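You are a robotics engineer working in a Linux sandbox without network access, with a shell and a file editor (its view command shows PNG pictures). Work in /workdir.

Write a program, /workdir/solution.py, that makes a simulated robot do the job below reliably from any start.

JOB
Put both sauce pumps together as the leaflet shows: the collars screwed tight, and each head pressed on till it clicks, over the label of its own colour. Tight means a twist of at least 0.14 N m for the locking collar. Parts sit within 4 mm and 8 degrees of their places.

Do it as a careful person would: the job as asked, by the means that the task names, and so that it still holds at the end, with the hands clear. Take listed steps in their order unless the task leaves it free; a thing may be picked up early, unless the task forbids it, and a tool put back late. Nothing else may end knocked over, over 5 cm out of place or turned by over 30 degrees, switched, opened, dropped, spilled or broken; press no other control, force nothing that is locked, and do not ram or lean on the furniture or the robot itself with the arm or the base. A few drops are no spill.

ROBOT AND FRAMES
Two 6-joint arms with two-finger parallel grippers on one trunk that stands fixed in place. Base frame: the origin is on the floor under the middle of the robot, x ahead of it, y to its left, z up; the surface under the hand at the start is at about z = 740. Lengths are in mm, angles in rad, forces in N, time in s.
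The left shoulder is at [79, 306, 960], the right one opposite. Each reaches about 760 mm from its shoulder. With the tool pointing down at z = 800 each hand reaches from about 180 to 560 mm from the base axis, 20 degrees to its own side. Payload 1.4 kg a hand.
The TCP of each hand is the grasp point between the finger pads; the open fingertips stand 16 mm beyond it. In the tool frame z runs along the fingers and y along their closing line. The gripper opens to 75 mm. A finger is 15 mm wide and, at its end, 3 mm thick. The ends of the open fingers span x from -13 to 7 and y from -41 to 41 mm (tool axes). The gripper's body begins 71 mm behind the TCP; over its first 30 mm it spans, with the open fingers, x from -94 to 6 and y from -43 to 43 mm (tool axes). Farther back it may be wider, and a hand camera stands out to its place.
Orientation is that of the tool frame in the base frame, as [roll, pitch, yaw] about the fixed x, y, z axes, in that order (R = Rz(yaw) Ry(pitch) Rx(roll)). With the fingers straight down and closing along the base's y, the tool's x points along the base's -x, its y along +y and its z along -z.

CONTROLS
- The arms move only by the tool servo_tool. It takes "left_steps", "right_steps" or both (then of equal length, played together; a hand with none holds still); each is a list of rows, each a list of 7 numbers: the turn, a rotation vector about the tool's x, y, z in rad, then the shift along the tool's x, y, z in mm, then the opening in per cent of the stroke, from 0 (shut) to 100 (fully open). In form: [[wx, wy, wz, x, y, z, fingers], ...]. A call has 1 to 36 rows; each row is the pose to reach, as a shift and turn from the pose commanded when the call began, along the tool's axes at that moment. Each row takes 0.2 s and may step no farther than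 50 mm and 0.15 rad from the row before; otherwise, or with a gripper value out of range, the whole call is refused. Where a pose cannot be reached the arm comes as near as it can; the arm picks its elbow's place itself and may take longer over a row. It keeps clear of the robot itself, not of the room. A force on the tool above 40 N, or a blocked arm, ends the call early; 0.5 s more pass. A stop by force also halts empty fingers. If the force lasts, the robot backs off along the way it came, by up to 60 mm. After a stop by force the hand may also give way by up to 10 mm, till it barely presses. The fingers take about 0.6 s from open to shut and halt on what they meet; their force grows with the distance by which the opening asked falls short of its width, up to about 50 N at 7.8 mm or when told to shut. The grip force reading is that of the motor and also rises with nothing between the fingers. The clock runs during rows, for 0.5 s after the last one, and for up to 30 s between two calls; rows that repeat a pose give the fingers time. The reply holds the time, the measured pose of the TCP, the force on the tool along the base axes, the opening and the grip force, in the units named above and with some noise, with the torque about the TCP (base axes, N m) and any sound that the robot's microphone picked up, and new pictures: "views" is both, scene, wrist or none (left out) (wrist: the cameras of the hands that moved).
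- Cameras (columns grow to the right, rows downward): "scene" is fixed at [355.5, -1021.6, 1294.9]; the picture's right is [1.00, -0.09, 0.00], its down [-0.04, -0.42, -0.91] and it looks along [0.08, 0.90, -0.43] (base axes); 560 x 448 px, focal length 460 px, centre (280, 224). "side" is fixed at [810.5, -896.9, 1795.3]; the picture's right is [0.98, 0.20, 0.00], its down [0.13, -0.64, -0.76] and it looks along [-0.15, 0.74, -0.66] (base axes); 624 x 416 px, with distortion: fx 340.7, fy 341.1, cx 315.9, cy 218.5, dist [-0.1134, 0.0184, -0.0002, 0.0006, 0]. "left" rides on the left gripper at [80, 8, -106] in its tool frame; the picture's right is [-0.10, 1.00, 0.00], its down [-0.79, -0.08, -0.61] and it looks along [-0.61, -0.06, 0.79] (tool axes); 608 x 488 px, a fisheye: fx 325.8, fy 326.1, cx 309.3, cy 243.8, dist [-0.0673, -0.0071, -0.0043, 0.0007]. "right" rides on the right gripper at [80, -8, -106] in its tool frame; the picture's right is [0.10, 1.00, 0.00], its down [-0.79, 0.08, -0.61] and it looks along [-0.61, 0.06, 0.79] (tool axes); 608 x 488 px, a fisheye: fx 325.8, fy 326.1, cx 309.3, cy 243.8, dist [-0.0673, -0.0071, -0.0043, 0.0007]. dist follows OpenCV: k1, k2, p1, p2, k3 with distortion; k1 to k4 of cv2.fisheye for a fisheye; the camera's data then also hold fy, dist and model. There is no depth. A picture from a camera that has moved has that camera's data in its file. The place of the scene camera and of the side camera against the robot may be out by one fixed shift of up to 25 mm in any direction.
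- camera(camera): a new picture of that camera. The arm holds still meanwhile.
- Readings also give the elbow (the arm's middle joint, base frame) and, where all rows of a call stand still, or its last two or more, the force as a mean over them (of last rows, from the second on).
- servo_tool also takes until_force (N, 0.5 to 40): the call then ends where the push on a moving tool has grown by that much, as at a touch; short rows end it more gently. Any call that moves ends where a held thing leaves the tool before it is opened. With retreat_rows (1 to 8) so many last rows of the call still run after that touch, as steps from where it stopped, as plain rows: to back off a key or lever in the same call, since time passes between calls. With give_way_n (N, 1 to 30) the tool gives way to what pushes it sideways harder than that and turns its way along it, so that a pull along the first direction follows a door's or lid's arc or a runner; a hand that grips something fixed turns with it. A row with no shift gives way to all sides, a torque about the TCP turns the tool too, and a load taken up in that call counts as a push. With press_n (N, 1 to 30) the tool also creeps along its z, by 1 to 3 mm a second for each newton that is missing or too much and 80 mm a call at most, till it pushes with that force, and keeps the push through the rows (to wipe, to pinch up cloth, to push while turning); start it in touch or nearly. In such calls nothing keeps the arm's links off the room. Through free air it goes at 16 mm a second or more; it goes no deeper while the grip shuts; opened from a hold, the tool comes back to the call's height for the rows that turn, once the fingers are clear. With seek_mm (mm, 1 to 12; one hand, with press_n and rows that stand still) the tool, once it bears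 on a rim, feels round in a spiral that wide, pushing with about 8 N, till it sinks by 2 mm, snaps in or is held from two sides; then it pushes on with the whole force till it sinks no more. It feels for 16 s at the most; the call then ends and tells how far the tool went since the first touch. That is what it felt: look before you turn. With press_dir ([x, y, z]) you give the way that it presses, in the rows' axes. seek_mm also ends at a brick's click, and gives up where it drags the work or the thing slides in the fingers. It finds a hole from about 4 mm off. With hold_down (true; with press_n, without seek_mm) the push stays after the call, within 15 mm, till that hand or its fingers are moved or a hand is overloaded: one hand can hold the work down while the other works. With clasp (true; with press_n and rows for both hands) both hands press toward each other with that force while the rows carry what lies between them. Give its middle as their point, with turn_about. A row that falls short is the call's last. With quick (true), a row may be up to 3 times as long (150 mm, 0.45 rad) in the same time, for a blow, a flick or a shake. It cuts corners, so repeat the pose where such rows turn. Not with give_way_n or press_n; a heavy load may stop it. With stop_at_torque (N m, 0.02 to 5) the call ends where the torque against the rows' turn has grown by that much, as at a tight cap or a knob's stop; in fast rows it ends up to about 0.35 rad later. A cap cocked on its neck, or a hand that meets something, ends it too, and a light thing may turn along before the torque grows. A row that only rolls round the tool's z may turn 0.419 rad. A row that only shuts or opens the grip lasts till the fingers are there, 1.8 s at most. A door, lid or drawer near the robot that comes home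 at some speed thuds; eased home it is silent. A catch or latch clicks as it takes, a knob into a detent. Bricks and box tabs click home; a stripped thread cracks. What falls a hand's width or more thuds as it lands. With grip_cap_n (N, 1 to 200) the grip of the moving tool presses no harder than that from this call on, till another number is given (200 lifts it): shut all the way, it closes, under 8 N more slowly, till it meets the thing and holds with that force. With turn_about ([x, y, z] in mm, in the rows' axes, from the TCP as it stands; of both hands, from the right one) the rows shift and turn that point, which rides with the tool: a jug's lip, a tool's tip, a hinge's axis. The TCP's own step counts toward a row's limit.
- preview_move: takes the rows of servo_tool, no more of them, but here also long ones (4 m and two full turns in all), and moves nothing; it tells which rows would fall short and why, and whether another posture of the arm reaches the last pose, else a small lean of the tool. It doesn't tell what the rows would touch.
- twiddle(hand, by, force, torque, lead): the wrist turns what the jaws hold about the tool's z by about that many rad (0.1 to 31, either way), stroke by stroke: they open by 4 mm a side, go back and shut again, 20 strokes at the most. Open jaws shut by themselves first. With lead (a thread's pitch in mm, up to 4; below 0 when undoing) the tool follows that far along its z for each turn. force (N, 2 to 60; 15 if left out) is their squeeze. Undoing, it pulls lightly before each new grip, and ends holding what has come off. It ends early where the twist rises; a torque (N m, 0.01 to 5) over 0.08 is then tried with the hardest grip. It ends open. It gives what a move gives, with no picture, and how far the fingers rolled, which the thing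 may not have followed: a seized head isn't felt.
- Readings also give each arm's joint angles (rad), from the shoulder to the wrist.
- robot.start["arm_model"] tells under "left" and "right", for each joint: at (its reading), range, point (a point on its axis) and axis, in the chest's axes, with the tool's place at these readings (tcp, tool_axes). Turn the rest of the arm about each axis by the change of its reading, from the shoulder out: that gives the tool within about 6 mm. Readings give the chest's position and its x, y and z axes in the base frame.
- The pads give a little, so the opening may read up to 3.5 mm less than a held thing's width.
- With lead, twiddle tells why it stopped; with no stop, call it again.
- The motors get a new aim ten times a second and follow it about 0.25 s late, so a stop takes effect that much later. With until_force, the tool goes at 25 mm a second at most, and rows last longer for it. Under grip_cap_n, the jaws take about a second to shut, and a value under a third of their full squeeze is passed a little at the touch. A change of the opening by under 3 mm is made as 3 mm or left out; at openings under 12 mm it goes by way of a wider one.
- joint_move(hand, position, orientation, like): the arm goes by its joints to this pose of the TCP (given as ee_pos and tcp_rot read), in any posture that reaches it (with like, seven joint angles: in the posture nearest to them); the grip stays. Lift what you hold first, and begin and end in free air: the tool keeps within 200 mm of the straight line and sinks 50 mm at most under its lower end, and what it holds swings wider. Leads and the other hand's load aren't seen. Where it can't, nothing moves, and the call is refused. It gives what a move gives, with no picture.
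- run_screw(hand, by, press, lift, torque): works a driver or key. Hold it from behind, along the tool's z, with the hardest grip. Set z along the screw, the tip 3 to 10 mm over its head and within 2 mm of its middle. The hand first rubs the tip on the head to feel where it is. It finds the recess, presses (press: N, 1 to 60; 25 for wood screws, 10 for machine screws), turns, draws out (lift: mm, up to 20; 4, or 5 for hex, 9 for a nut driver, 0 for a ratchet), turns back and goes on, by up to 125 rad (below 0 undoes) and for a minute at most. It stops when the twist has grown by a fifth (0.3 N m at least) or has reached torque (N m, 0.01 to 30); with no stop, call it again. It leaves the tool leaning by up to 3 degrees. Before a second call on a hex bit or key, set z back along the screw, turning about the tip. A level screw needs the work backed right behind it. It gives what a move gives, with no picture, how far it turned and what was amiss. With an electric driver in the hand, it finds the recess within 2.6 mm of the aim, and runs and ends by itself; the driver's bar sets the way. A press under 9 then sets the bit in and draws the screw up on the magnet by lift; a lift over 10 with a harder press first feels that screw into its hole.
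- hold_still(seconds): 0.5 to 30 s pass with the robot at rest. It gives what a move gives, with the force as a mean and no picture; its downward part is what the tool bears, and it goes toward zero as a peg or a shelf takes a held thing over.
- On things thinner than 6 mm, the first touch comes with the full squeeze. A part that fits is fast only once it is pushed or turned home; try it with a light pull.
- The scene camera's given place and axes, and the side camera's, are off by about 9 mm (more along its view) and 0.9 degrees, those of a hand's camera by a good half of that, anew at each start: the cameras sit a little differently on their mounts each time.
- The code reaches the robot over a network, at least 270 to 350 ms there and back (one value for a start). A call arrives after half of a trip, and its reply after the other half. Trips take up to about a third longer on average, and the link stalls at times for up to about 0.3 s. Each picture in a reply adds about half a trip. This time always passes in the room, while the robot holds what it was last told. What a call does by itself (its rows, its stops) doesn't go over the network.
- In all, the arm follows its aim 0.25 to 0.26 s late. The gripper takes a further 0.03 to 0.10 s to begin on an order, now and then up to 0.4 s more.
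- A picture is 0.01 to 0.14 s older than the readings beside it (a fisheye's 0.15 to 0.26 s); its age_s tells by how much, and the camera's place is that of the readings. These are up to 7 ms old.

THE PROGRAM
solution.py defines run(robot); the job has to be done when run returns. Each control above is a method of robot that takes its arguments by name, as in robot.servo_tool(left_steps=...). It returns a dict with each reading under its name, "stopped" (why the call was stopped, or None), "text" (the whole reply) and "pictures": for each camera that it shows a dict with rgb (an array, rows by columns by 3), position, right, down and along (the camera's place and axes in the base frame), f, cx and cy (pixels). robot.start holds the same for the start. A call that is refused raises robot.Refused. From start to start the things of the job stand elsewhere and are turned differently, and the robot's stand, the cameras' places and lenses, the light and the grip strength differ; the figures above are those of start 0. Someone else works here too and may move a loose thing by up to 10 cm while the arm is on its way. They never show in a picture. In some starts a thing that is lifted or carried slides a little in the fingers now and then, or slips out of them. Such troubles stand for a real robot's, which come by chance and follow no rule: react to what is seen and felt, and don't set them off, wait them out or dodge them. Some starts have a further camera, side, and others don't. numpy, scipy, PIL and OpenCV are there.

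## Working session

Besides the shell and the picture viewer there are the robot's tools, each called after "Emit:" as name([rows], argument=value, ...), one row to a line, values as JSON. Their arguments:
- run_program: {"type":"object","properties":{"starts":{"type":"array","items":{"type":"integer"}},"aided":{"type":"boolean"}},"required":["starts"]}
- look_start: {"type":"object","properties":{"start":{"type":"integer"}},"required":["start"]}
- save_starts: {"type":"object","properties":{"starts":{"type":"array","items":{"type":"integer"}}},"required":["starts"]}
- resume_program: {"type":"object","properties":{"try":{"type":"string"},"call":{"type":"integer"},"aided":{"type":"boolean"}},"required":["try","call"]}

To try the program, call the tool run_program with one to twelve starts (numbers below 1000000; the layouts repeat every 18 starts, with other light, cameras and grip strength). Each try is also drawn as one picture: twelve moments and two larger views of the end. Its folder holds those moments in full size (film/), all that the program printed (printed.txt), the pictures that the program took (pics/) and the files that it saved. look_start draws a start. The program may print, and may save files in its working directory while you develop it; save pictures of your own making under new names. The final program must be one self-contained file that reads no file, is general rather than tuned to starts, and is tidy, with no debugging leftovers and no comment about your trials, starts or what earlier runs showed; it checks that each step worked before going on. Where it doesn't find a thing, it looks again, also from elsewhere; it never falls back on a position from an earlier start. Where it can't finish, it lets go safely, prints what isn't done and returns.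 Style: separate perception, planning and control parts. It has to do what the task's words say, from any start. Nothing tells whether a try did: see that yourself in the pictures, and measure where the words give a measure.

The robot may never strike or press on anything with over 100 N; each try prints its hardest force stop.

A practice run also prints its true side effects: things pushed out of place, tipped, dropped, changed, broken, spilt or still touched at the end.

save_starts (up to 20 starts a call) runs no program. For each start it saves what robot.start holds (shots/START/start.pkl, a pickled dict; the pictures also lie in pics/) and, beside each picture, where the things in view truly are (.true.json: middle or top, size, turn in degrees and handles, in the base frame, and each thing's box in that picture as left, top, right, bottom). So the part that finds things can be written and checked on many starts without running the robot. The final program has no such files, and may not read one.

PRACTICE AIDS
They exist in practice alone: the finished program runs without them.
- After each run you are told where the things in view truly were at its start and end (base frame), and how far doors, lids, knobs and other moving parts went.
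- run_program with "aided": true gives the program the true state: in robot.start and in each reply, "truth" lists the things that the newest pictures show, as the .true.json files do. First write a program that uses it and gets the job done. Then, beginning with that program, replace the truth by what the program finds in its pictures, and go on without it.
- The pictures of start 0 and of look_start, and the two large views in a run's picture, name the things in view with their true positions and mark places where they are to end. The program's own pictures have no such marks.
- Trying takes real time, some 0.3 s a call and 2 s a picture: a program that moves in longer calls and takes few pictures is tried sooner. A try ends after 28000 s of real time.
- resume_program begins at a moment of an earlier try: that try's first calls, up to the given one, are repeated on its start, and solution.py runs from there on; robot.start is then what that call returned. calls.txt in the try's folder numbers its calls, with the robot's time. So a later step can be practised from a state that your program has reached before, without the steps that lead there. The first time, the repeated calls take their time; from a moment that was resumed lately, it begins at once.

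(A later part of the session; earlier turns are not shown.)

```bash
cd /workdir; ls -la src dev dev/src_old1; wc -l src/*.py; cat dev/build.sh
```

```text
dev:
total 259832
drwxr-xr-x 4 agent agent      4096 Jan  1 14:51 .
drwxr-xr-x 9 agent agent      4096 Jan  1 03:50 ..
-rw-r--r-- 1 agent agent     58363 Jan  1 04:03 ba.pkl
-rw-r--r-- 1 agent agent     96385 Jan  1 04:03 baH.pkl
-rw-r--r-- 1 agent agent      1322 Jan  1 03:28 base.py
-rwxr-xr-x 1 agent agent       181 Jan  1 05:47 build.sh
-rw-r--r-- 1 agent agent      1409 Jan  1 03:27 cam.py
-rw-r--r-- 1 agent agent      3730 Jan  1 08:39 dims.py
-rw-r--r-- 1 agent agent       222 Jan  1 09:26 ed.py
-rw-r--r-- 1 agent agent      6359 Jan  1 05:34 fing.pkl
-rw-r--r-- 1 agent agent      2743 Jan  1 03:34 kin.py
-rwxr-xr-x 1 agent agent       201 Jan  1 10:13 lg.sh
-rw-r--r-- 1 agent agent      4816 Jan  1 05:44 lib.py
-rw-r--r-- 1 agent agent       888 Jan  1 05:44 lib2.py
-rw-r--r-- 1 agent agent       343 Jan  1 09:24 lib3.py
-rw-r--r-- 1 agent agent      3654 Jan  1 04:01 models.py
drwxr-xr-x 2 agent agent      4096 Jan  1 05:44 old
-rw-r--r-- 1 agent agent      1220 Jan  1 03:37 plot.py
-rw-r--r-- 1 agent agent       952 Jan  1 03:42 rect.py
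-rw-r--r-- 1 agent agent       457 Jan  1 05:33 rel.pkl
drwxr-xr-x 2 agent agent      4096 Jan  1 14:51 src_old1
-rw-r--r-- 1 agent agent       848 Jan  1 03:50 t1.py
-rw-r--r-- 1 agent agent       349 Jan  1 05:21 t10.py
-rw-r--r-- 1 agent agent      1422 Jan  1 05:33 t11.py
-rw-r--r-- 1 agent agent      3617 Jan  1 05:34 t12.py
-rw-r--r-- 1 agent agent       618 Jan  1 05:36 t13.py
-rw-r--r-- 1 agent agent      1081 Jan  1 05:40 t14.py
-rw-r--r-- 1 agent agent      1817 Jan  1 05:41 t15.py
-rw-r--r-- 1 agent agent      1242 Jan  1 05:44 t16.py
-rw-r--r-- 1 agent agent       721 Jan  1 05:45 t17.py
-rw-r--r-- 1 agent agent       424 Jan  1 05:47 t18.py
-rw-r--r-- 1 agent agent       763 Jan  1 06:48 t19.py
-rw-r--r-- 1 agent agent      1557 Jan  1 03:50 t2.py
-rw-r--r-- 1 agent agent       816 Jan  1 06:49 t20.py
-rw-r--r-- 1 agent agent      1532 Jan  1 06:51 t21.py
-rw-r--r-- 1 agent agent       169 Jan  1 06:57 t22.py
-rw-r--r-- 1 agent agent      1248 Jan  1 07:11 t23.py
-rw-r--r-- 1 agent agent       564 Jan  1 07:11 t24.py
-rw-r--r-- 1 agent agent       880 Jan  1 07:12 t25.py
-rw-r--r-- 1 agent agent      1494 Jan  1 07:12 t26.py
-rw-r--r-- 1 agent agent       478 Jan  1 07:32 t27.py
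-rw-r--r-- 1 agent agent       576 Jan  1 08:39 t28.py
-rw-r--r-- 1 agent agent      1108 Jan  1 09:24 t29.py
-rw-r--r-- 1 agent agent      3740 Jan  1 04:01 t3.py
-rw-r--r-- 1 agent agent      1535 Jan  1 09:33 t30.py
-rw-r--r-- 1 agent agent       679 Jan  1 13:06 t31.py
-rw-r--r-- 1 agent agent      1363 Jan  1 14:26 t32.py
-rw-r--r-- 1 agent agent       384 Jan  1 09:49 t33.py
-rw-r--r-- 1 agent agent       773 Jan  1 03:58 t4.py
-rw-r--r-- 1 agent agent      1659 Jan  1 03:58 t5.py
-rw-r--r-- 1 agent agent      3951 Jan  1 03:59 t6.py
-rw-r--r-- 1 agent agent      1020 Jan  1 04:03 t7.py
-rw-r--r-- 1 agent agent      1114 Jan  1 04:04 t8.py
-rw-r--r-- 1 agent agent       318 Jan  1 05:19 t9.py
-rw-r--r-- 1 agent agent      1170 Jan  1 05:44 truth.py
-rw-r--r-- 1 agent agent 134608476 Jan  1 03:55 views0.pkl
-rw-r--r-- 1 agent agent 131043093 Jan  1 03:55 views1.pkl
-rw-r--r-- 1 agent agent      2017 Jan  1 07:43 vw.py
-rw-r--r-- 1 agent agent      1011 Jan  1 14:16 x_a.py
-rw-r--r-- 1 agent agent      1525 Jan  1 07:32 x_cal.py
-rw-r--r-- 1 agent agent      1073 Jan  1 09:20 x_creep.py
-rw-r--r-- 1 agent agent      6361 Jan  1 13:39 x_harness.py
-rw-r--r-- 1 agent agent       537 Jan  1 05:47 x_survey.py

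dev/src_old1:
total 148
drwxr-xr-x 2 agent agent  4096 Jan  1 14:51 .
drwxr-xr-x 4 agent agent  4096 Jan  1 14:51 ..
-rw-r--r-- 1 agent agent  6721 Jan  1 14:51 a_geometry.py
-rw-r--r-- 1 agent agent  6333 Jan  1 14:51 b_arm.py
-rw-r--r-- 1 agent agent 11834 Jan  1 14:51 c_shapes.py
-rw-r--r-- 1 agent agent 12491 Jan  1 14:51 d_view.py
-rw-r--r-- 1 agent agent 15144 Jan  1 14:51 e_scene.py
-rw-r--r-- 1 agent agent 12489 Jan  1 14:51 f_finder.py
-rw-r--r-- 1 agent agent  8717 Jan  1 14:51 g_plan.py
-rw-r--r-- 1 agent agent  8229 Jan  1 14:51 h_grips.py
-rw-r--r-- 1 agent agent 11105 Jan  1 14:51 i_hand.py
-rw-r--r-- 1 agent agent  4708 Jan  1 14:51 j_eyes.py
-rw-r--r-- 1 agent agent  9628 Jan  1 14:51 k_fitter.py
-rw-r--r-- 1 agent agent  3290 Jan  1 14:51 k_screwer.py
-rw-r--r-- 1 agent agent  1380 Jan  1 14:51 l_job.py

src:
total 148
drwxr-xr-x 2 agent agent  4096 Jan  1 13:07 .
drwxr-xr-x 9 agent agent  4096 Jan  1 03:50 ..
-rw-r--r-- 1 agent agent  6963 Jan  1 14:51 a_geometry.py
-rw-r--r-- 1 agent agent  6333 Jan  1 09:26 b_arm.py
-rw-r--r-- 1 agent agent 11834 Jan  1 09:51 c_shapes.py
-rw-r--r-- 1 agent agent 12491 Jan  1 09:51 d_view.py
-rw-r--r-- 1 agent agent 15469 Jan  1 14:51 e_scene.py
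-rw-r--r-- 1 agent agent 13398 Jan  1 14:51 f_finder.py
-rw-r--r-- 1 agent agent  8997 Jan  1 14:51 g_plan.py
-rw-r--r-- 1 agent agent  8229 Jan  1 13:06 h_grips.py
-rw-r--r-- 1 agent agent 12048 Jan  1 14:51 i_hand.py
-rw-r--r-- 1 agent agent  7525 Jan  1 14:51 j_eyes.py
-rw-r--r-- 1 agent agent  9628 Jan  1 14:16 k_fitter.py
-rw-r--r-- 1 agent agent  3290 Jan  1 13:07 k_screwer.py
-rw-r--r-- 1 agent agent  1380 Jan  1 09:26 l_job.py
   180 src/a_geometry.py
   121 src/b_arm.py
   256 src/c_shapes.py
   221 src/d_view.py
   317 src/e_scene.py
   256 src/f_finder.py
   171 src/g_plan.py
   156 src/h_grips.py
   223 src/i_hand.py
   143 src/j_eyes.py
   191 src/k_fitter.py
    73 src/k_screwer.py
    31 src/l_job.py
  2339 total
#!/bin/bash
# usage: build.sh [extra files appended]
cd /workdir; cat src/*.py "$@" > solution.py; python -c "import ast;ast.parse(open('solution.py').read())" && wc -l solution.py
```

```bash
cd /workdir; cat src/a_*.py src/b_*.py
```

```text
"""Puts two sauce pumps together as their leaflet shows, with two soft arms and their hand cameras."""

import itertools
from collections import namedtuple

import cv2
import numpy as np
from scipy import ndimage
from scipy.linalg import block_diag
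from scipy.spatial import ConvexHull

# ======================================================================
# Geometry (mm, rad; poses are 4 x 4 matrices)
# ======================================================================

EX, EY, EZ = np.eye(3)
FINGERS_DOWN = np.diag([-1.0, 1.0, -1.0])


def unit(v):
    v = np.asarray(v, float)
    return v / (np.linalg.norm(v, axis=-1, keepdims=True) + 1e-12)


def wrap(angle, period=2 * np.pi):
    return (angle + period / 2) % period - period / 2


def rotation(vector):
    return cv2.Rodrigues(np.asarray(vector, float))[0]


def rotation_vector(matrix):
    axis = np.array([matrix[2, 1] - matrix[1, 2], matrix[0, 2] - matrix[2, 0], matrix[1, 0] - matrix[0, 1]]) / 2
    sine, cosine = np.linalg.norm(axis), (np.trace(matrix) - 1) / 2
    if cosine < -0.99:
        return cv2.Rodrigues(np.ascontiguousarray(matrix))[0].ravel()
    return axis * (np.arctan2(sine, cosine) / sine if sine > 1e-9 else 1.0)


def pose(position=(0, 0, 0), turn=None):
    result = np.eye(4)
    result[:3, 3] = position
    if turn is not None:
        result[:3, :3] = turn
    return result


def upright(x, y, z, yaw=0.0):
    return pose((x, y, z), rotation(EZ * yaw))


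def inverse(p):
    return pose(-p[:3, :3].T @ p[:3, 3], p[:3, :3].T)


def apply(p, points):
    return np.asarray(points, float) @ p[:3, :3].T + p[:3, 3]


def nudged(p, twist):
    """The pose shifted by twist[:3] and turned about its own origin by twist[3:]."""
    return pose(p[:3, 3] + twist[:3], rotation(twist[3:]) @ p[:3, :3])


def difference(p, reference):
    """The twist that nudges reference to p."""
    return np.r_[p[:3, 3] - reference[:3, 3], rotation_vector(p[:3, :3] @ reference[:3, :3].T)]


def shifted(p, shift):
    return pose(p[:3, 3] + shift, p[:3, :3])


def yaw_of(p):
    return np.arctan2(p[1, 0] - p[0, 1], p[0, 0] + p[1, 1])


def tilt_of(p):
    return np.arccos(np.clip(p[2, 2], -1, 1))


def cross_matrix(v):
    return np.array([[0, -v[2], v[1]], [v[2], 0, -v[0]], [-v[1], v[0], 0]])


def about(point):
    """Turns a twist about the base frame's origin into the same twist about a point."""
    return np.block([[np.eye(3), -cross_matrix(point)], [np.zeros((3, 3)), np.eye(3)]])


class Solid:
    """A convex body round some points: its half-spaces, and points along its edges."""

    def __init__(self, points, spacing=5.0):
        self.points = np.asarray(points, float)
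        hull = ConvexHull(self.points)
        self.planes = np.unique(hull.equations.round(4), axis=0)
        self.middle = (self.points.min(0) + self.points.max(0)) / 2
        self.radius = np.linalg.norm(self.points - self.middle, axis=1).max()
        lines = []
        for face, neighbours in enumerate(hull.neighbors):
            for corner, other in enumerate(neighbours):
                if other > face and hull.equations[face, :3] @ hull.equations[other, :3] < 0.999:
                    start, end = self.points[np.delete(hull.simplices[face], corner)]
                    lines.append(np.linspace(start, end, 2 + int(np.linalg.norm(end - start) / spacing)))
        self.outline = np.unique(np.vstack(lines).round(2), axis=0)

    def distance(self, points):
        """A lower bound of the distance to each point, negative inside."""
        return (points @ self.planes[:, :3].T + self.planes[:, 3]).max(-1)

    def hides(self, eye, points, margin):
        """Whether the body, grown by margin, stands between the eye and each point."""
        start = self.planes[:, :3] @ eye + self.planes[:, 3] - margin
        rate = (points - eye) @ self.planes[:, :3].T + 1e-9
        crossing = -start / rate
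        enter = np.where(rate < 0, crossing, 0).max(1)
        leave = np.where(rate > 0, crossing, 1).min(1)
        return enter < np.minimum(leave, 1)


def block(low, high, spacing=5.0):
    return Solid(list(itertools.product(*zip(low, high))), spacing)


def drum(radius, bottom, top, frame=np.eye(4), top_radius=None, spacing=8.0):
    angles = np.arange(16) * np.pi / 8
    rings = ((radius, bottom), (top_radius or radius, top))
    return Solid(apply(frame, [(r * np.cos(a), r * np.sin(a), z) for r, z in rings for a in angles]), spacing)


class Bulk:
    """Solids at their places; each piece is (solid, pose)."""

    def __init__(self, pieces=()):
        self.pieces = list(pieces)
        self.middles = np.array([apply(place, solid.middle) for solid, place in self.pieces]).reshape(-1, 3)
        self.radii = np.array([solid.radius for solid, _ in self.pieces])

    def __add__(self, other):
        return Bulk(self.pieces + other.pieces)

    def lowest(self):
        return min((solid.points @ place[2, :3]).min() + place[2, 3] for solid, place in self.pieces)

    def corners(self):
        return np.vstack([apply(place, solid.points) for solid, place in self.pieces])

    def apart_from(self, point, margin):
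        """Only the pieces that are farther than a margin from a point."""
        return Bulk((solid, place) for solid, place in self.pieces if solid.distance(apply(inverse(place), point)) > margin)

    def gap(self, other, enough):
        """The distance to another bulk (negative where they overlap), but no more than enough."""
        apart = np.linalg.norm(self.middles[:, None] - other.middles, axis=2) - self.radii[:, None] - other.radii
        for i, k in np.argwhere(apart < enough):
            (first, first_place), (second, second_place) = self.pieces[i], other.pieces[k]
            forth = inverse(second_place) @ first_place
            back = inverse(forth)
            if max(second.distance(apply(forth, first.middle)) - first.radius,
                   first.distance(apply(back, second.middle)) - second.radius) < enough:
                enough = min(enough, second.distance(apply(forth, first.outline)).min(),
                             first.distance(apply(back, second.outline)).min())
        return enough

    def hides(self, eye, points, margin):
        """Whether any of it stands between the eye and each point."""
        hidden = np.zeros(len(points), bool)
        if not self.pieces:
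            return hidden
        sight, to_middles = points - eye, self.middles - eye
        lengths = (sight * sight).sum(1)[:, None]
        products = sight @ to_middles.T
        along = np.clip(products / lengths, 0, 1)
        near = along * (along * lengths - 2 * products) + (to_middles ** 2).sum(1) < (self.radii + abs(margin)) ** 2
        for k in np.flatnonzero(near.any(0)):
            solid, back, asked = self.pieces[k][0], inverse(self.pieces[k][1]), near[:, k] & ~hidden
            hidden[asked] = solid.hides(apply(back, eye), apply(back, points[asked]), margin)
        return hidden


# ======================================================================
# The arms' geometry
# ======================================================================

SQUARE_POSTURE = np.array([0, 0, 1, 1, 1, 0]) * np.pi / 2


def swing(axis, point, angle):
    """The motion of a turn about a line."""
    turn = rotation(axis * angle)
    return pose(point - turn @ point, turn)


class Kinematics:
    """An arm as it is built: a turning base, three joints in one upright plane, and two at the wrist."""

    def __init__(self, model, chest):
        self.indices = [i for i, axis in enumerate(model["axis"]) if any(axis)]
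        self.first_joints = np.array(model["at"])[self.indices]
        self.range = np.array(model["range"])[self.indices]
        self.zero = self.first_joints
        self.points = np.array(model["point"])[self.indices] + chest
        self.axes = unit(np.array(model["axis"])[self.indices])
        self.zero_tool = pose(np.add(model["tcp"], chest), np.array(model["tool_axes"]).T)
        tool, self.points, axes = self.forward(SQUARE_POSTURE)
        self.zero, self.axes, self.zero_tool = SQUARE_POSTURE, axes.round(), pose(tool[:3, 3], tool[:3, :3].round())
        self.points[:, 1] = self.points[0, 1]
        self.points[4:] = (self.points[5, 0], self.points[0, 1], self.points[4, 2])
        self.base = self.points[0]
        self.wrist = apply(inverse(self.zero_tool), self.points[5])

    def forward(self, joints):
        """The tool's pose, and a point on each joint's axis with the axis."""
        motion, points, axes = np.eye(4), [], []
        for axis, point, angle in zip(self.axes, self.points, joints - self.zero):
            points.append(motion[:3, :3] @ point + motion[:3, 3])
            axes.append(motion[:3, :3] @ axis)
            motion = motion @ swing(axis, point, angle)
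        return motion @ self.zero_tool, np.array(points), np.array(axes)

    def tool(self, joints):
        return self.forward(joints)[0]

    def jacobian(self, joints, point):
        """The twist about a point for a turn of each joint."""
        _, points, axes = self.forward(joints)
        return np.vstack([np.cross(axes, point - points).T, axes.T])

    def gravity(self, joints):
        """Roughly the torque (N m) that the arm's own weight puts on each joint."""
        tool, points, axes = self.forward(joints)
        centres = np.array([points[0], (points[1] + points[2]) / 2, (points[2] + points[3]) / 2, points[4], points[5],
                            apply(tool, (-44, 0, -90))])
        weights = np.triu(np.tile([0, 1.2, 0.9, 0.45, 0.4, 0.7], (6, 1))) * 9.81e-3
        moments = weights @ centres - weights.sum(1)[:, None] * points
        return axes[:, 1] * moments[:, 0] - axes[:, 0] * moments[:, 1]

    def solve(self, tools):
        """The joints for one tool pose or many; NaN where the arm is too short."""
        tools = np.asarray(tools)
        wrist = tools[..., :3, :3] @ self.wrist + tools[..., :3, 3]
        out, across = wrist[..., 0] - self.base[0], wrist[..., 1] - self.base[1]
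        yaw = np.arctan2(across, out)
        turn = tools[..., :3, :3] @ self.zero_tool[:3, :3].T
        cos, sin = np.cos(yaw)[..., None], np.sin(yaw)[..., None]
        ahead, aside = cos * turn[..., 0, :] + sin * turn[..., 1, :], cos * turn[..., 1, :] - sin * turn[..., 0, :]
        pitch = np.arctan2(ahead[..., 2], turn[..., 2, 2])
        lean, roll = np.arcsin(np.clip(-aside[..., 2], -1, 1)), np.arctan2(aside[..., 0], aside[..., 1])
        shoulder, elbow, knuckle, hinge = self.points[1:5, 2] + 1j * (self.points[1:5, 0] - self.base[0])
        upper, fore = elbow - shoulder, knuckle - elbow
        goal = wrist[..., 2] + 1j * np.hypot(out, across) - (hinge - knuckle) * np.exp(1j * pitch) - shoulder
        cosine = (abs(goal) ** 2 - abs(upper) ** 2 - abs(fore) ** 2) / (2 * abs(upper) * abs(fore))
        bend = np.arccos(np.where(abs(cosine) < 1, cosine, np.nan)) - np.angle(fore / upper)
        lift = np.angle(goal) - np.angle(upper + fore * np.exp(1j * np.nan_to_num(bend)))
        angles = np.stack([yaw, lift, bend, pitch - lift - bend, lean, roll], -1)
        return self.zero + angles * self.axes.sum(1)

    def leeway(self, joints):
        """How far (rad) the joints are from their ends and the arm from being stretched; negative if beyond."""
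        ends = np.minimum(joints - self.range[:, 0], self.range[:, 1] - joints).min(-1)
        return np.nan_to_num(np.minimum(ends, (joints[..., 2] - 0.45) / 2), nan=-1)


def finger_piece(*sections):
    """A piece of a finger in tool axes, its pad at y = 0; a section is (z, the x of its back, its thickness)."""
    return Solid([(x, y, z) for z, back, thickness in sections for x in (back, 7) for y in (0, thickness)], 3.0)


FINGER = (finger_piece((16, -6.5, 2.6), (-9, -28, 7.2)), finger_piece((-9, -28, 7.2), (-50, -65, 24), (-71, -85, 25)))
PAD = np.array([-1.0, 0, 10])
FINGERTIP_CORNERS = np.array([(7, 0, 16), (-6.5, 0, 16), (-28, 0, -9)])
PALM = (block((-95, -46, -101), (8, 46, -64), 8.0), drum(33, -205, -101, pose((-44, 0, 0)), spacing=16.0))
CAMERA_BODY = block((-17, -17, -22), (17, 17, 3))
CAMERA_STALK = block((0, -12, -124), (75, 12, -108), 8.0)
LINK = drum(44, -30, 285, spacing=25.0)
KNUCKLE = drum(44, -40, 100, spacing=20.0)
WRIST_MOTOR = drum(36, 0, 108, spacing=20.0)
OTHER_FINGER = tuple(Solid(piece.points * (1, -1, 1), 3.0) for piece in FINGER)
FULL_OPENING = 75.0


def gripper_bulk(tool, opening):
    one, other = (tool @ pose((0, sign * opening / 2, 0)) for sign in (1, -1))
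    return Bulk([(piece, one) for piece in FINGER] + [(piece, other) for piece in OTHER_FINGER]
                + [(piece, tool) for piece in PALM])


def pointing(origin, direction):
    """A pose whose z runs along a direction."""
    z = unit(direction)
    x = unit(np.cross(EY if abs(z[1]) < 0.9 else EX, z))
    return pose(origin, np.array([x, np.cross(z, x), z]).T)


def link_bulk(points, axes):
    """The arm from its shoulder to its wrist."""
    forward = axes[4] * np.sign(axes[4] @ np.cross(axes[3], points[3] - points[4]))
    return Bulk([(LINK, pointing(points[1], points[2] - points[1])), (LINK, pointing(points[2], points[3] - points[2])),
                 (KNUCKLE, pointing(points[3], points[4] - points[3])), (WRIST_MOTOR, pointing(points[4], forward))])
```

```bash
cd /workdir; cat src/c_*.py src/e_*.py
```

```text
# ======================================================================
# Perception: what the things look like
# ======================================================================

# The contrast to expect at an edge. Where both of its faces show, the cues before SEAM count as ANY;
# a RIM's top is lighter than its wall, and a LIP is lighter than all that shows beside it.
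ANY, DARK, RED, YELLOW, CREAM, SEAM, WIRE, RIM, LIP = range(9)


def rounded_rectangle(half_x, half_y, radius=0.0, middle=(0, 0)):
    """Corner points, anticlockwise."""
    corners = []
    for k, (sx, sy) in enumerate(((1, 1), (-1, 1), (-1, -1), (1, -1))):
        for a in (k + np.linspace(0, 1, 4 if radius > 6 else 2 if radius else 1)) * np.pi / 2:
            corners.append((sx * (half_x - radius) + radius * np.cos(a), sy * (half_y - radius) + radius * np.sin(a)))
    return np.array(corners) + middle


class Shape:
    """The edges that a thing shows and the solids with which it hides others; origin at its foot.

    An edge point is a row of: place, tangent, the normals of the two faces that meet there,
    the way out of the thing, the contrast to expect (cue), and the length that it stands for.
    """

    def __init__(self, spacing=2.5):
        self.spacing = spacing
        self.rows = []
        self.cones = []
        self.solids = []

    def edge(self, start, end, face, other_face, cue, out=None):
        start, end = np.asarray(start, float), np.asarray(end, float)
        length = np.linalg.norm(end - start)
        count = max(1, round(length / self.spacing))
        out = unit(np.add(face, other_face)) if out is None else out
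        for k in range(count):
            place = start + (end - start) * (k + 0.5) / count
            self.rows.append(np.r_[place, (end - start) / length, face, other_face, out, cue, length / count])

    def rim(self, outline, z, cue, face=EZ, hole=False, painted=False):
        """A level edge round an outline."""
        for a, b in zip(outline, np.roll(outline, -1, 0)):
            side = unit([b[1] - a[1], a[0] - b[0], 0]) * (-1 if hole else 1)
            self.edge((*a, z), (*b, z), face, 0 * side if painted else side, cue, side if painted else None)

    def prism(self, outline, bottom, top, cue, foot=True, top_outline=None, top_cue=None):
        top_outline = outline if top_outline is None else top_outline
        self.rim(top_outline, top, cue if top_cue is None else top_cue)
        if foot:
            self.rim(outline, bottom, cue, -EZ)
        sides = [unit([b[1] - a[1], a[0] - b[0], 0]) for a, b in zip(outline, np.roll(outline, -1, 0))]
        for k, (low, high) in enumerate(zip(outline, top_outline)):
            self.edge((*low, bottom), (*high, top), sides[k - 1], sides[k], cue)
        self.solids.append(Solid([(*corner, bottom) for corner in outline] + [(*corner, top) for corner in top_outline]))

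    def ring(self, radius, z, cue, face=(0, 1), other_face=(1, 0), frame=np.eye(4)):
        """A circular edge; the faces' normals are given as (outward, upward)."""
        count = max(16, round(2 * np.pi * radius / self.spacing * 1.3))
        for a in np.arange(count) * 2 * np.pi / count:
            radial = frame[:3, :3] @ (np.cos(a), np.sin(a), 0)
            first, second = (f[0] * radial + f[1] * frame[:3, 2] for f in (face, other_face))
            self.rows.append(np.r_[frame[:3, 3] + radius * radial + z * frame[:3, 2], np.cross(frame[:3, 2], radial),
                                   first, second, unit(first + second), cue, 2 * np.pi * radius / count])

    def rounded_corners(self, half_x, half_y, radius, bottom, top, cue):
        for k, (sx, sy) in enumerate(((1, 1), (-1, 1), (-1, -1), (1, -1))):
            frame = upright(sx * (half_x - radius), sy * (half_y - radius), 0, (k + 0.5) * np.pi / 2)
            self.cones.append((frame, radius, radius, bottom, top, (1, 0), cue, np.pi / 4))

    def turned(self, radius, bottom, top, cue, top_radius=None, frame=np.eye(4), ends=(True, True)):
        """A cylinder or cone."""
        top_radius = top_radius or radius
        wall = unit([top - bottom, radius - top_radius])
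        self.cones.append((frame, radius, top_radius, bottom, top, wall, cue, np.pi))
        self.solids.append(drum(radius, bottom, top, frame, top_radius))
        if ends[0]:
            self.ring(radius, bottom, cue, (0, -1), wall, frame)
        if ends[1]:
            self.ring(top_radius, top, cue, (0, 1), wall, frame)

    def seen_from(self, eye):
        """Place, tangent, way out, cue and length of the edge points that face the eye."""
        if isinstance(self.rows, list):
            self.rows = np.array(self.rows).reshape(-1, 17)
        sight = unit(eye - self.rows[:, :3])
        first, second = (sight * self.rows[:, 6:9]).sum(1), (sight * self.rows[:, 9:12]).sum(1)
        rows = self.rows[:, [0, 1, 2, 3, 4, 5, 12, 13, 14, 15, 16]]
        crease = (first > 0) & (second > 0)
        rows[np.where(crease, rows[:, 9] < SEAM, rows[:, 9] == RIM), 9] = ANY
        rows[crease, 6:9] = unit(self.rows[crease, 9:12] - self.rows[crease, 6:9])
        rows[crease, 10] *= 0.5
        parts = [rows[(np.maximum(first, second) > 0.03) & ~(crease & (np.minimum(first, second) < 0.2))]]
        for frame, radius, top_radius, bottom, top, wall, cue, arc in self.cones:
            x, y, z = apply(inverse(frame), eye)
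            cosine = (radius - wall[1] / wall[0] * (z - bottom)) / (np.hypot(x, y) + 1e-9)
            if abs(cosine) > 0.95:
                continue
            count = max(1, round((top - bottom) / self.spacing))
            sides = wrap(np.arctan2(y, x) + np.arccos(cosine) * np.array([1, -1]))
            for a in sides[np.abs(sides) <= arc]:
                radial = np.array([np.cos(a), np.sin(a), 0])
                start, end = apply(frame, [radius * radial + bottom * EZ, top_radius * radial + top * EZ])
                places = start + np.outer((np.arange(count) + 0.5) / count, end - start)
                rest = np.r_[unit(end - start), frame[:3, :3] @ radial, cue, (top - bottom) / count]
                parts.append(np.c_[places, np.tile(rest, (count, 1))])
        return np.vstack(parts)

    def bulk(self, place):
        return Bulk((solid, place) for solid in self.solids)


class Group:
    """Shapes at their places, as one shape."""

    def __init__(self, members):
        self.members = members

    def seen_from(self, eye):
        parts = [shape.seen_from(apply(inverse(place), eye)) for shape, place in self.members]
        for rows, (_, place) in zip(parts, self.members):
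            rows[:, :9] = rows[:, :9] @ block_diag(*[place[:3, :3].T] * 3) + np.r_[place[:3, 3], np.zeros(6)]
        return np.vstack(parts)

    def bulk(self, place):
        return Bulk((solid, place @ own) for shape, own in self.members for solid in shape.solids)


TABLE = 740.0
TRAY_FLOOR = 4.0
TRAY_HALF = np.array([130.5, 161.9])
CUPS = {"piston": (12, 5, 14.0), "spring": (85, 60, 14.0), "barrel": (12, 100, 17.7)}
BAY_X = {"yellow": -52.3, "red": 52.3}


def stand_shape():
    shape = Shape(5)
    shape.prism(rounded_rectangle(105, 65), 0, 50, SEAM, foot=False)
    for x in BAY_X.values():
        shape.rim(rounded_rectangle(30.6, 44.6, 0, (x, 0)), 50, SEAM, hole=True)
    shape.spacing = 2.5
    for x, cue in ((BAY_X["yellow"], YELLOW), (BAY_X["red"], RED)):
        shape.rim(rounded_rectangle(42, 6.75, 0, (x, -55.4)), 50.2, cue, painted=True)
        label = rounded_rectangle(41.8, 15.8, 0, (x, 27.4))
        for a, b in zip(label, np.roll(label, -1, 0)):
            shape.edge((a[0], -65.2, a[1]), (b[0], -65.2, b[1]), -EY, 0 * EY, cue, unit([b[1] - a[1], 0, a[0] - b[0]]))
    return shape


def tray_shape(sign):
    """The left tray (sign 1) or its mirror image."""
    shape = Shape(6)
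    outline = rounded_rectangle(*TRAY_HALF, 15.4)
    shape.rim(outline, 12.15, DARK)
    shape.rim(outline, 1, DARK, -EZ)
    for axis, end in itertools.product((0, 1), (1, -1)):
        low, high = np.r_[-TRAY_HALF, 0], np.r_[TRAY_HALF, 12]
        low[axis], high[axis] = sorted(end * (TRAY_HALF[axis] - np.array([0, 8])))
        shape.solids.append(block(low, high, 8.0))
    shape.spacing = 2.5
    for x, y, radius in CUPS.values():
        shape.turned(radius, TRAY_FLOOR, 15.7, ANY, frame=pose((sign * x, y, 0)))
    return shape


def jar_shape():
    shape = Shape(3)
    outline = rounded_rectangle(29, 43, 2.7)
    shape.rim(outline, 0, ANY, -EZ)
    shape.rim(outline, 105, RIM)
    shape.rim(rounded_rectangle(26.4, 40.4, 1.5), 105, LIP, hole=True)
    shape.rounded_corners(29, 43, 2.7, 0, 105, ANY)
    shape.solids.append(Solid([(*corner, z) for corner in outline for z in (0, 105)]))
    return shape


def lid_shape():
    shape = Shape(3)
    shape.prism(rounded_rectangle(24.6, 38.7), 0, 6, DARK, top_outline=rounded_rectangle(25.8, 39.8))
    shape.prism(rounded_rectangle(29, 43), 6, 14, DARK, top_cue=ANY)
    shape.ring(13.4, 14, ANY, (0, 1), (-1, 0))
    for sign in (1, -1):
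        shape.prism(rounded_rectangle(16, 3, 0, (0, sign * 22)), 14, 21, ANY,
                    top_outline=rounded_rectangle(16, 2, 0, (0, sign * 23)))
    return shape


def barrel_shape():
    shape = Shape(2.5)
    shape.turned(13, 0, 80, ANY, ends=(True, False))
    shape.prism(rounded_rectangle(18, 18), 80, 87.7, ANY)
    shape.turned(13.1, 87.7, 110, ANY, ends=(False, True))
    shape.ring(10.9, 110, ANY, (0, 1), (-1, 0))
    return shape


def spring_shape():
    shape = Shape(3)
    shape.turned(8.8, 0, 60, WIRE)
    return shape


def piston_shape():
    shape = Shape(2)
    shape.turned(9.8, 0, 20, CREAM)
    shape.turned(6.05, 20, 76.7, CREAM, ends=(False, True))
    shape.turned(4.6, 76.7, 87.8, CREAM, ends=(False, True))
    return shape


def collar_shape():
    shape = Shape(2)
    shape.turned(18.9, 0, 16, DARK, ends=(True, False))
    shape.ring(18.9, 16, ANY)
    shape.ring(7, 16, ANY, (0, 1), (-1, 0))
    return shape


def head_shape(cue):
    """Its spout points along -y."""
    shape = Shape(2)
    shape.turned(14.8, 0, 23.6, cue, ends=(True, False))
    shape.ring(14.8, 23.6, cue, unit([1, 1]), (1, 0))
    shape.turned(14.8, 23.6, 28, cue, 10.9, ends=(False, True))
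    root, bend, tip = np.array([(0, 0, 19.3), (0, -49.7, 19.3), (0, -55.5, 9.75)])
    shape.turned(3.85, 15, 49.7, cue, frame=pointing(root, bend - root), ends=(False, False))
    shape.turned(3.85, 2, np.linalg.norm(tip - bend), cue, frame=pointing(bend, tip - bend), ends=(False, True))
    return shape


def fingers_shape(opening):
    """The fingers' outline as their own camera sees it, in tool axes."""
    lines = [(EY, [(7, 2.7, 14.5), (7, 7.2, -9), (7, 13, -25), (7, 21.6, -45)]), (EZ, [(5.2, 0.3, 16.1), (5.2, 2, 16.1)])]
    if opening > 20:
        lines.append((-EY, [(-7.6, 0, 14), (-23.5, 0.4, -3.8), (-45.3, 2, -28)]))
    shape = Shape(1.5)
    for (out, corners), mirror in itertools.product(lines, ((1, 1, 1), (1, -1, 1))):
        corners = (np.array(corners) + EY * opening / 2) * mirror
        for start, end in zip(corners, corners[1:]):
            shape.edge(start, end, EX, 0 * EX, ANY, out * mirror)
    return shape


# folds: how many turns about its axis leave it the same (0: it is round).
Kind = namedtuple("Kind", "name shape height folds")
STAND = Kind("stand", stand_shape(), 50, 1)
TRAYS = {"left": Kind("left tray", tray_shape(1), 12, 1), "right": Kind("right tray", tray_shape(-1), 12, 1)}
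JAR = Kind("jar", jar_shape(), 105, 2)
LID = Kind("lid", lid_shape(), 21, 2)
BARREL = Kind("barrel", barrel_shape(), 110, 4)
SPRING = Kind("spring", spring_shape(), 60, 0)
PISTON = Kind("piston", piston_shape(), 88, 0)
COLLAR = Kind("collar", collar_shape(), 16, 0)
HEADS = {"red": Kind("red head", head_shape(RED), 28, 1), "yellow": Kind("yellow head", head_shape(YELLOW), 28, 1)}


# ======================================================================
# Perception: one Kalman filter over the arms' errors and the things' poses
# ======================================================================

SIDES = ("left", "right")
# The read joints, how hard each is driven (-1 to 1), and the fingers' opening.
Stance = namedtuple("Stance", "joints drive opening")
# An arm's errors: its joints' offsets, play and sag, the twists of its base and camera, and a rest that drifts.
OFFSET, PLAY, SAG, BASE, MOUNT, REST = (slice(k, k + 6) for k in range(0, 36, 6))
USUAL_ERRORS = np.r_[np.zeros(6), -0.0036, -0.0014, -0.0008, -0.0019, -0.0023, -0.0014, 0, 0, 0, 0.008, 0.018, 0,
                     np.zeros(18)]
ERROR_SPREAD = np.r_[0.012, 0.014, 0.017, 0.05, 0.035, 0.045, np.full(6, 0.0008), 0, 0.001, 0.001, 0.008, 0.01, 0,
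                     8, 8, 9, 0.02, 0.022, 0, 4.5, 4, 5, 0.006, 0.006, 0.006, 1.1, 1.1, 1.1, 0.004, 0.004, 0.004]
SHAPE_ERROR = np.diag(np.square([0.12, 0.12, 0.12, 0.002, 0.002, 0.002]))
SCALE_ERROR = 0.009
GOOD_FIT = 0.33


def spread(level, vertical, tilt, yaw):
    """The covariance of a twist."""
    return np.diag(np.square([level, level, vertical, tilt, tilt, yaw]))


NUDGE = spread(2.5, 0.1, 0.002, 0.04)
ASTRAY = spread(4, 4, 0.014, 0.014)


class Arm:
    """Where an arm's hand and camera truly are, from its readings and the errors learnt so far."""

    def __init__(self, side, start, slot):
        self.side, self.slot = side, slot
        self.kinematics = Kinematics(start["arm_model"][side], np.array(start["chest position"]))
        self.errors = USUAL_ERRORS.copy()
        self.lens = View(start["pictures"][side], side, None)
        self.mount = inverse(read_tool(start, side)) @ self.lens.camera
        self.stance = Stance(self.kinematics.solve(read_tool(start, side)), np.zeros(6), start[side + "_grip_width"])
        self.abode = self.stance.joints
        self.refresh()

    def refresh(self):
        joints, drive, _ = self.stance
        self.load = self.kinematics.gravity(joints)
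        self.bias = self.errors[OFFSET] + self.errors[SAG] * self.load
        self.footing = nudged(pose(self.kinematics.base), self.errors[BASE]) @ pose(-self.kinematics.base)
        tool, points, axes = self.kinematics.forward(joints + self.bias + self.errors[PLAY] * drive)
        self.points, self.axes = apply(self.footing, points), axes @ self.footing[:3, :3].T
        self.tool = nudged(self.footing @ tool, self.errors[REST])
        self.eye = nudged(self.mount, self.errors[MOUNT])

    def joint_rates(self):
        """The twist about the base frame's origin for a turn of each joint."""
        return np.vstack([np.cross(self.points, self.axes).T, self.axes.T])

    def rates(self, of_camera):
        """The twist of the tool or the camera about the base frame's origin for each of the errors."""
        joints = self.joint_rates()
        mount = about(-apply(self.tool, self.eye[:3, 3])) @ block_diag(*[self.tool[:3, :3]] * 2)
        return np.hstack([joints, joints * self.stance.drive, joints * self.load, about(-self.points[0]),
                          mount * of_camera, about(-self.tool[:3, 3])])

    def joints_for(self, tools):
        return self.kinematics.solve(inverse(self.footing) @ tools) - self.bias

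    def tool_at(self, joints):
        return self.footing @ self.kinematics.tool(joints + self.bias)

    def hand_bulk(self, tool, opening):
        return gripper_bulk(tool, opening) + Bulk([(CAMERA_STALK, tool), (CAMERA_BODY, tool @ self.eye)])

    def links_at(self, joints):
        _, points, axes = self.kinematics.forward(joints + self.bias)
        return link_bulk(apply(self.footing, points), axes)

    def bulk(self):
        return self.hand_bulk(self.tool, self.stance.opening) + self.links_at(self.stance.joints)


def read_tool(reply, side):
    roll, pitch, yaw = reply[side + "_tcp_rot"]
    return pose(reply[side + "_ee_pos"], rotation(EZ * yaw) @ rotation(EY * pitch) @ rotation(EX * roll))


class Thing:
    """A thing on the table; while an arm holds it, its place is counted in that tool's frame."""

    def __init__(self, kind, place, slot):
        self.kind, self.place, self.slot = kind, place, slot
        self.holder = None
        self.lost = self.fitted = False

    @property
    def pose(self):
        return self.holder.tool @ self.place if self.holder else self.place

    @property
    def middle(self):
        return apply(self.pose, EZ * self.kind.height / 2)

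    def bulk(self):
        return self.kind.shape.bulk(self.pose)

    def give(self, *amounts):
        """The covariance of the held thing's twist, if it gives by such amounts (tool axes) between the pads."""
        root = about(self.place[:3, 3] - PAD) * amounts
        return root @ root.T

    def slack(self):
        """How the thing may have moved unnoticed."""
        return self.give(2.5, 0.2, 2.5, 0.005, 0.06, 0.02) if self.holder else NUDGE


class Scene:
    """All that is known of the arms and the things, with the covariance of it."""

    def __init__(self, start):
        size = len(ERROR_SPREAD)
        self.arms = {side: Arm(side, start, slice(k * size, (k + 1) * size)) for k, side in enumerate(SIDES)}
        self.covariance = np.diag(np.tile(ERROR_SPREAD, 2) ** 2)
        self.things = []
        self.clutter = Bulk()

    def stances(self):
        return {side: arm.stance for side, arm in self.arms.items()}

    def take_stances(self, stances):
        """Takes new readings. An arm's rest of error wanders a little with each move, and fades as it goes elsewhere."""
        for side, stance in stances.items():
            arm = self.arms[side]
            rest = np.arange(len(self.covariance))[arm.slot][REST]
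            away = np.linalg.norm(stance.joints - arm.abode)
            if away > 0.2:
                kept, arm.abode = np.exp(-away / 0.7), stance.joints
                arm.errors[REST] *= kept
                self.covariance[rest] *= kept
                self.covariance[:, rest] *= kept
                wander = 1 - kept ** 2
            else:
                wander = np.linalg.norm(stance.joints - arm.stance.joints) + 0.004 * np.abs(stance.drive - arm.stance.drive).sum()
            self.covariance[rest, rest] += wander * ERROR_SPREAD[REST] ** 2
            arm.stance = stance
            arm.refresh()

    def add(self, kind, place, covariance):
        thing = Thing(kind, place, slice(len(self.covariance), len(self.covariance) + 6))
        self.covariance = block_diag(self.covariance, covariance)
        self.things.append(thing)
        return thing

    def put(self, thing, place, covariance):
        """Forgets what was known of a thing's pose, for this."""
        thing.place, thing.holder, thing.lost = place, None, False
        self.covariance[thing.slot] = self.covariance[:, thing.slot] = 0
        self.covariance[thing.slot, thing.slot] = covariance

    def lose(self, thing):
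        """The thing is not where it was; its pose is only kept as a hint."""
        self.put(thing, thing.pose, NUDGE)
        thing.lost = True

    def loosen(self, thing, covariance):
        self.covariance[thing.slot, thing.slot] += covariance

    def jostle(self, things, pivot, covariance):
        """Allows that some things have moved together, by a twist about a pivot."""
        rates = np.zeros((len(self.covariance), 6))
        for thing in things:
            rates[thing.slot] = about(thing.pose[:3, 3] - pivot)
        self.covariance += rates @ covariance @ rates.T

    def hand_over(self, thing, holder):
        """From now on the thing rides with an arm's tool or, with None, stays where it is."""
        place, rates = thing.pose, self._rates(thing)
        if holder:
            rates[:, holder.slot] -= holder.rates(False)
        rates = about(place[:3, 3]) @ rates
        if holder:
            rates, place = block_diag(*[holder.tool[:3, :3].T] * 2) @ rates, inverse(holder.tool) @ place
        change = np.eye(len(self.covariance))
        change[thing.slot] = rates
        self.covariance = change @ self.covariance @ change.T
        thing.place, thing.holder = place, holder

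    def _rates(self, thing):
        """A thing's twist about the base frame's origin for each number of the filter's state."""
        rates = np.zeros((6, len(self.covariance)))
        rates[:, thing.slot] = about(-thing.pose[:3, 3])
        if thing.holder:
            rates[:, thing.slot] = rates[:, thing.slot] @ block_diag(*[thing.holder.tool[:3, :3]] * 2)
            rates[:, thing.holder.slot] = thing.holder.rates(False)
        return rates

    def doubt_between(self, thing, other, point):
        """The covariance of the point's shift on one thing against the other."""
        rates = (about(point) @ (self._rates(thing) - self._rates(other)))[:3]
        return rates @ self.covariance @ rates.T

    def _absorb(self, rates, information, evidence):
        across = self.covariance @ rates.T
        gain = across @ np.linalg.inv(np.eye(len(rates)) + information @ rates @ across)
        self.covariance = self.covariance - gain @ information @ across.T
        self.covariance = (self.covariance + self.covariance.T) / 2
        change = gain @ evidence
        for arm in self.arms.values():
            arm.errors += change[arm.slot]
            arm.refresh()
        for thing in self.things:
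            thing.place = nudged(thing.place, change[thing.slot])

    def insist(self, thing, weights, amount, noise):
        """Takes it as known, within noise, that the weighted sum of the thing's own twist is that amount."""
        rates = np.zeros((1, len(self.covariance)))
        rates[0, thing.slot] = weights
        self._absorb(rates, np.array([[noise ** -2]]), np.array([amount * noise ** -2]))

    def relate(self, thing, other, place, noise):
        """Takes it as known, within the noise of each part of a twist, that the thing has this pose against the other."""
        rates = about(thing.pose[:3, 3]) @ (self._rates(thing) - self._rates(other))
        information = np.diag(np.array(noise, float) ** -2)
        self._absorb(rates, information, information @ difference(place, thing.pose))

    def _absorb_fit(self, rates, fit, sight=np.zeros(3)):
        """Learns from a fit, allowing that the shape is not exact and that its size tells its distance only so well."""
        depth = np.r_[SCALE_ERROR * sight, 0, 0, 0]
        damping = np.linalg.inv(np.eye(6) + fit.information @ (SHAPE_ERROR + np.outer(depth, depth)))
        self._absorb(rates, damping @ fit.information, damping @ fit.evidence)

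    def bulk(self, but=()):
        """All that is known to be on the table or in a hand."""
        return self.clutter + Bulk(piece for thing in self.things if thing not in but and not thing.lost
                                   for piece in thing.bulk().pieces)

    def cover(self, side, but=()):
        """What may hide things from an arm's camera."""
        return sum((gripper_bulk(arm.tool, arm.stance.opening) if arm.side == side else arm.bulk()
                    for arm in self.arms.values()), self.bulk(but))

    def aim(self, view):
        """Sets the view's camera where the filter has it."""
        self.take_stances(view.stances)
        arm = self.arms[view.side]
        view.camera = arm.tool @ arm.eye
        view.cover = gripper_bulk(arm.tool, arm.stance.opening)
        return arm

    def _rates_in(self, view, thing):
        """A thing's twist against a view's camera for each number of the filter's state."""
        arm = self.aim(view)
        rates = self._rates(thing)
        rates[:, arm.slot] -= arm.rates(True)
        return about(thing.pose[:3, 3]) @ rates

    def fit(self, view, thing, looser=np.zeros((6, 6))):
        """Fits a thing in a view without learning from it."""
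        rates = self._rates_in(view, thing)
        covariance = rates @ self.covariance @ rates.T + rates[:, thing.slot] @ looser @ rates[:, thing.slot].T
        return fit_shape(view, thing.kind.shape, thing.pose, covariance + SHAPE_ERROR, self.cover(view.side, [thing]))

    def take_bearings(self, view, things):
        """Allows that the view's camera is farther off than expected, if all these things together fit better so."""
        arm = self.aim(view)
        origin = pose(arm.tool[:3, 3])
        group = Group([(thing.kind.shape, inverse(origin) @ thing.pose) for thing in things])
        rates = about(origin[:3, 3] - things[0].pose[:3, 3]) @ self._rates_in(view, things[0])
        expected = rates @ self.covariance @ rates.T + SHAPE_ERROR
        near, far = (fit_shape(view, group, origin, covariance, self.cover(view.side, things))
                     for covariance in (expected, expected + ASTRAY))
        fit = far if (far.quality - near.quality) * far.extent > 4 else near
        if fit.quality > GOOD_FIT:
            damping = np.linalg.inv(np.eye(6) + fit.information @ spread(0.8, 0.8, 0.003, 0.003))
            information = damping @ fit.information
            if fit.twist @ information @ np.linalg.solve(np.eye(6) + expected @ information, fit.twist) > 14:
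                self.covariance[arm.slot, arm.slot][REST, REST] += ASTRAY
            self._absorb(rates, information, damping @ fit.evidence)
        return fit

    def seen_at(self, view, thing, place):
        """Learns that a thing shows roughly at this place in a view."""
        rates, information = self._rates_in(view, thing), np.linalg.inv(spread(3, 3, 0.015, 0.01))
        self._absorb(rates, information, information @ difference(place, thing.pose))

    def doubt_again(self):
        """Keeps the estimates but forgets how sure it was of the arms, to go over the same views once more."""
        size = 2 * len(ERROR_SPREAD)
        self.covariance = block_diag(np.diag(np.tile(ERROR_SPREAD, 2) ** 2) / 4, self.covariance[size:, size:])

    def study_fingers(self, view):
        """Learns from the fingers in a view how its camera sits on the hand."""
        arm = self.aim(view)
        rates = np.zeros((6, len(self.covariance)))
        rates[:, arm.slot] = about(arm.tool[:3, 3]) @ (arm.rates(False) - arm.rates(True))
        fit = fit_shape(view, fingers_shape(arm.stance.opening), arm.tool, rates @ self.covariance @ rates.T, Bulk())
        if fit.quality > 0.45:
            self._absorb_fit(rates, fit)
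        return fit

    def study(self, view, things, shifty=()):
        """Learns from how these things show in a view, one after the other; gives their fits.

        The shifty ones are also looked for some way off, and taken to have moved if they fit better there.
        """
        fits = {}
        for thing in things:
            if not thing.lost:
                fits[thing] = self.fit(view, thing)
                for slack, enough in ((thing.slack(), 0.75), (9 * thing.slack(), 0.5)):
                    if thing in shifty and fits[thing].quality < enough:
                        elsewhere = self.fit(view, thing, slack)
                        if (elsewhere.quality - max(fits[thing].quality, GOOD_FIT) - 0.04) * elsewhere.extent > 8:
                            self.loosen(thing, slack)
                            fits[thing] = elsewhere
                if fits[thing].quality > GOOD_FIT:
                    self._absorb_fit(self._rates_in(view, thing), fits[thing], thing.pose[:3, 3] - view.camera[:3, 3])
        self.aim(view)
        return fits
```

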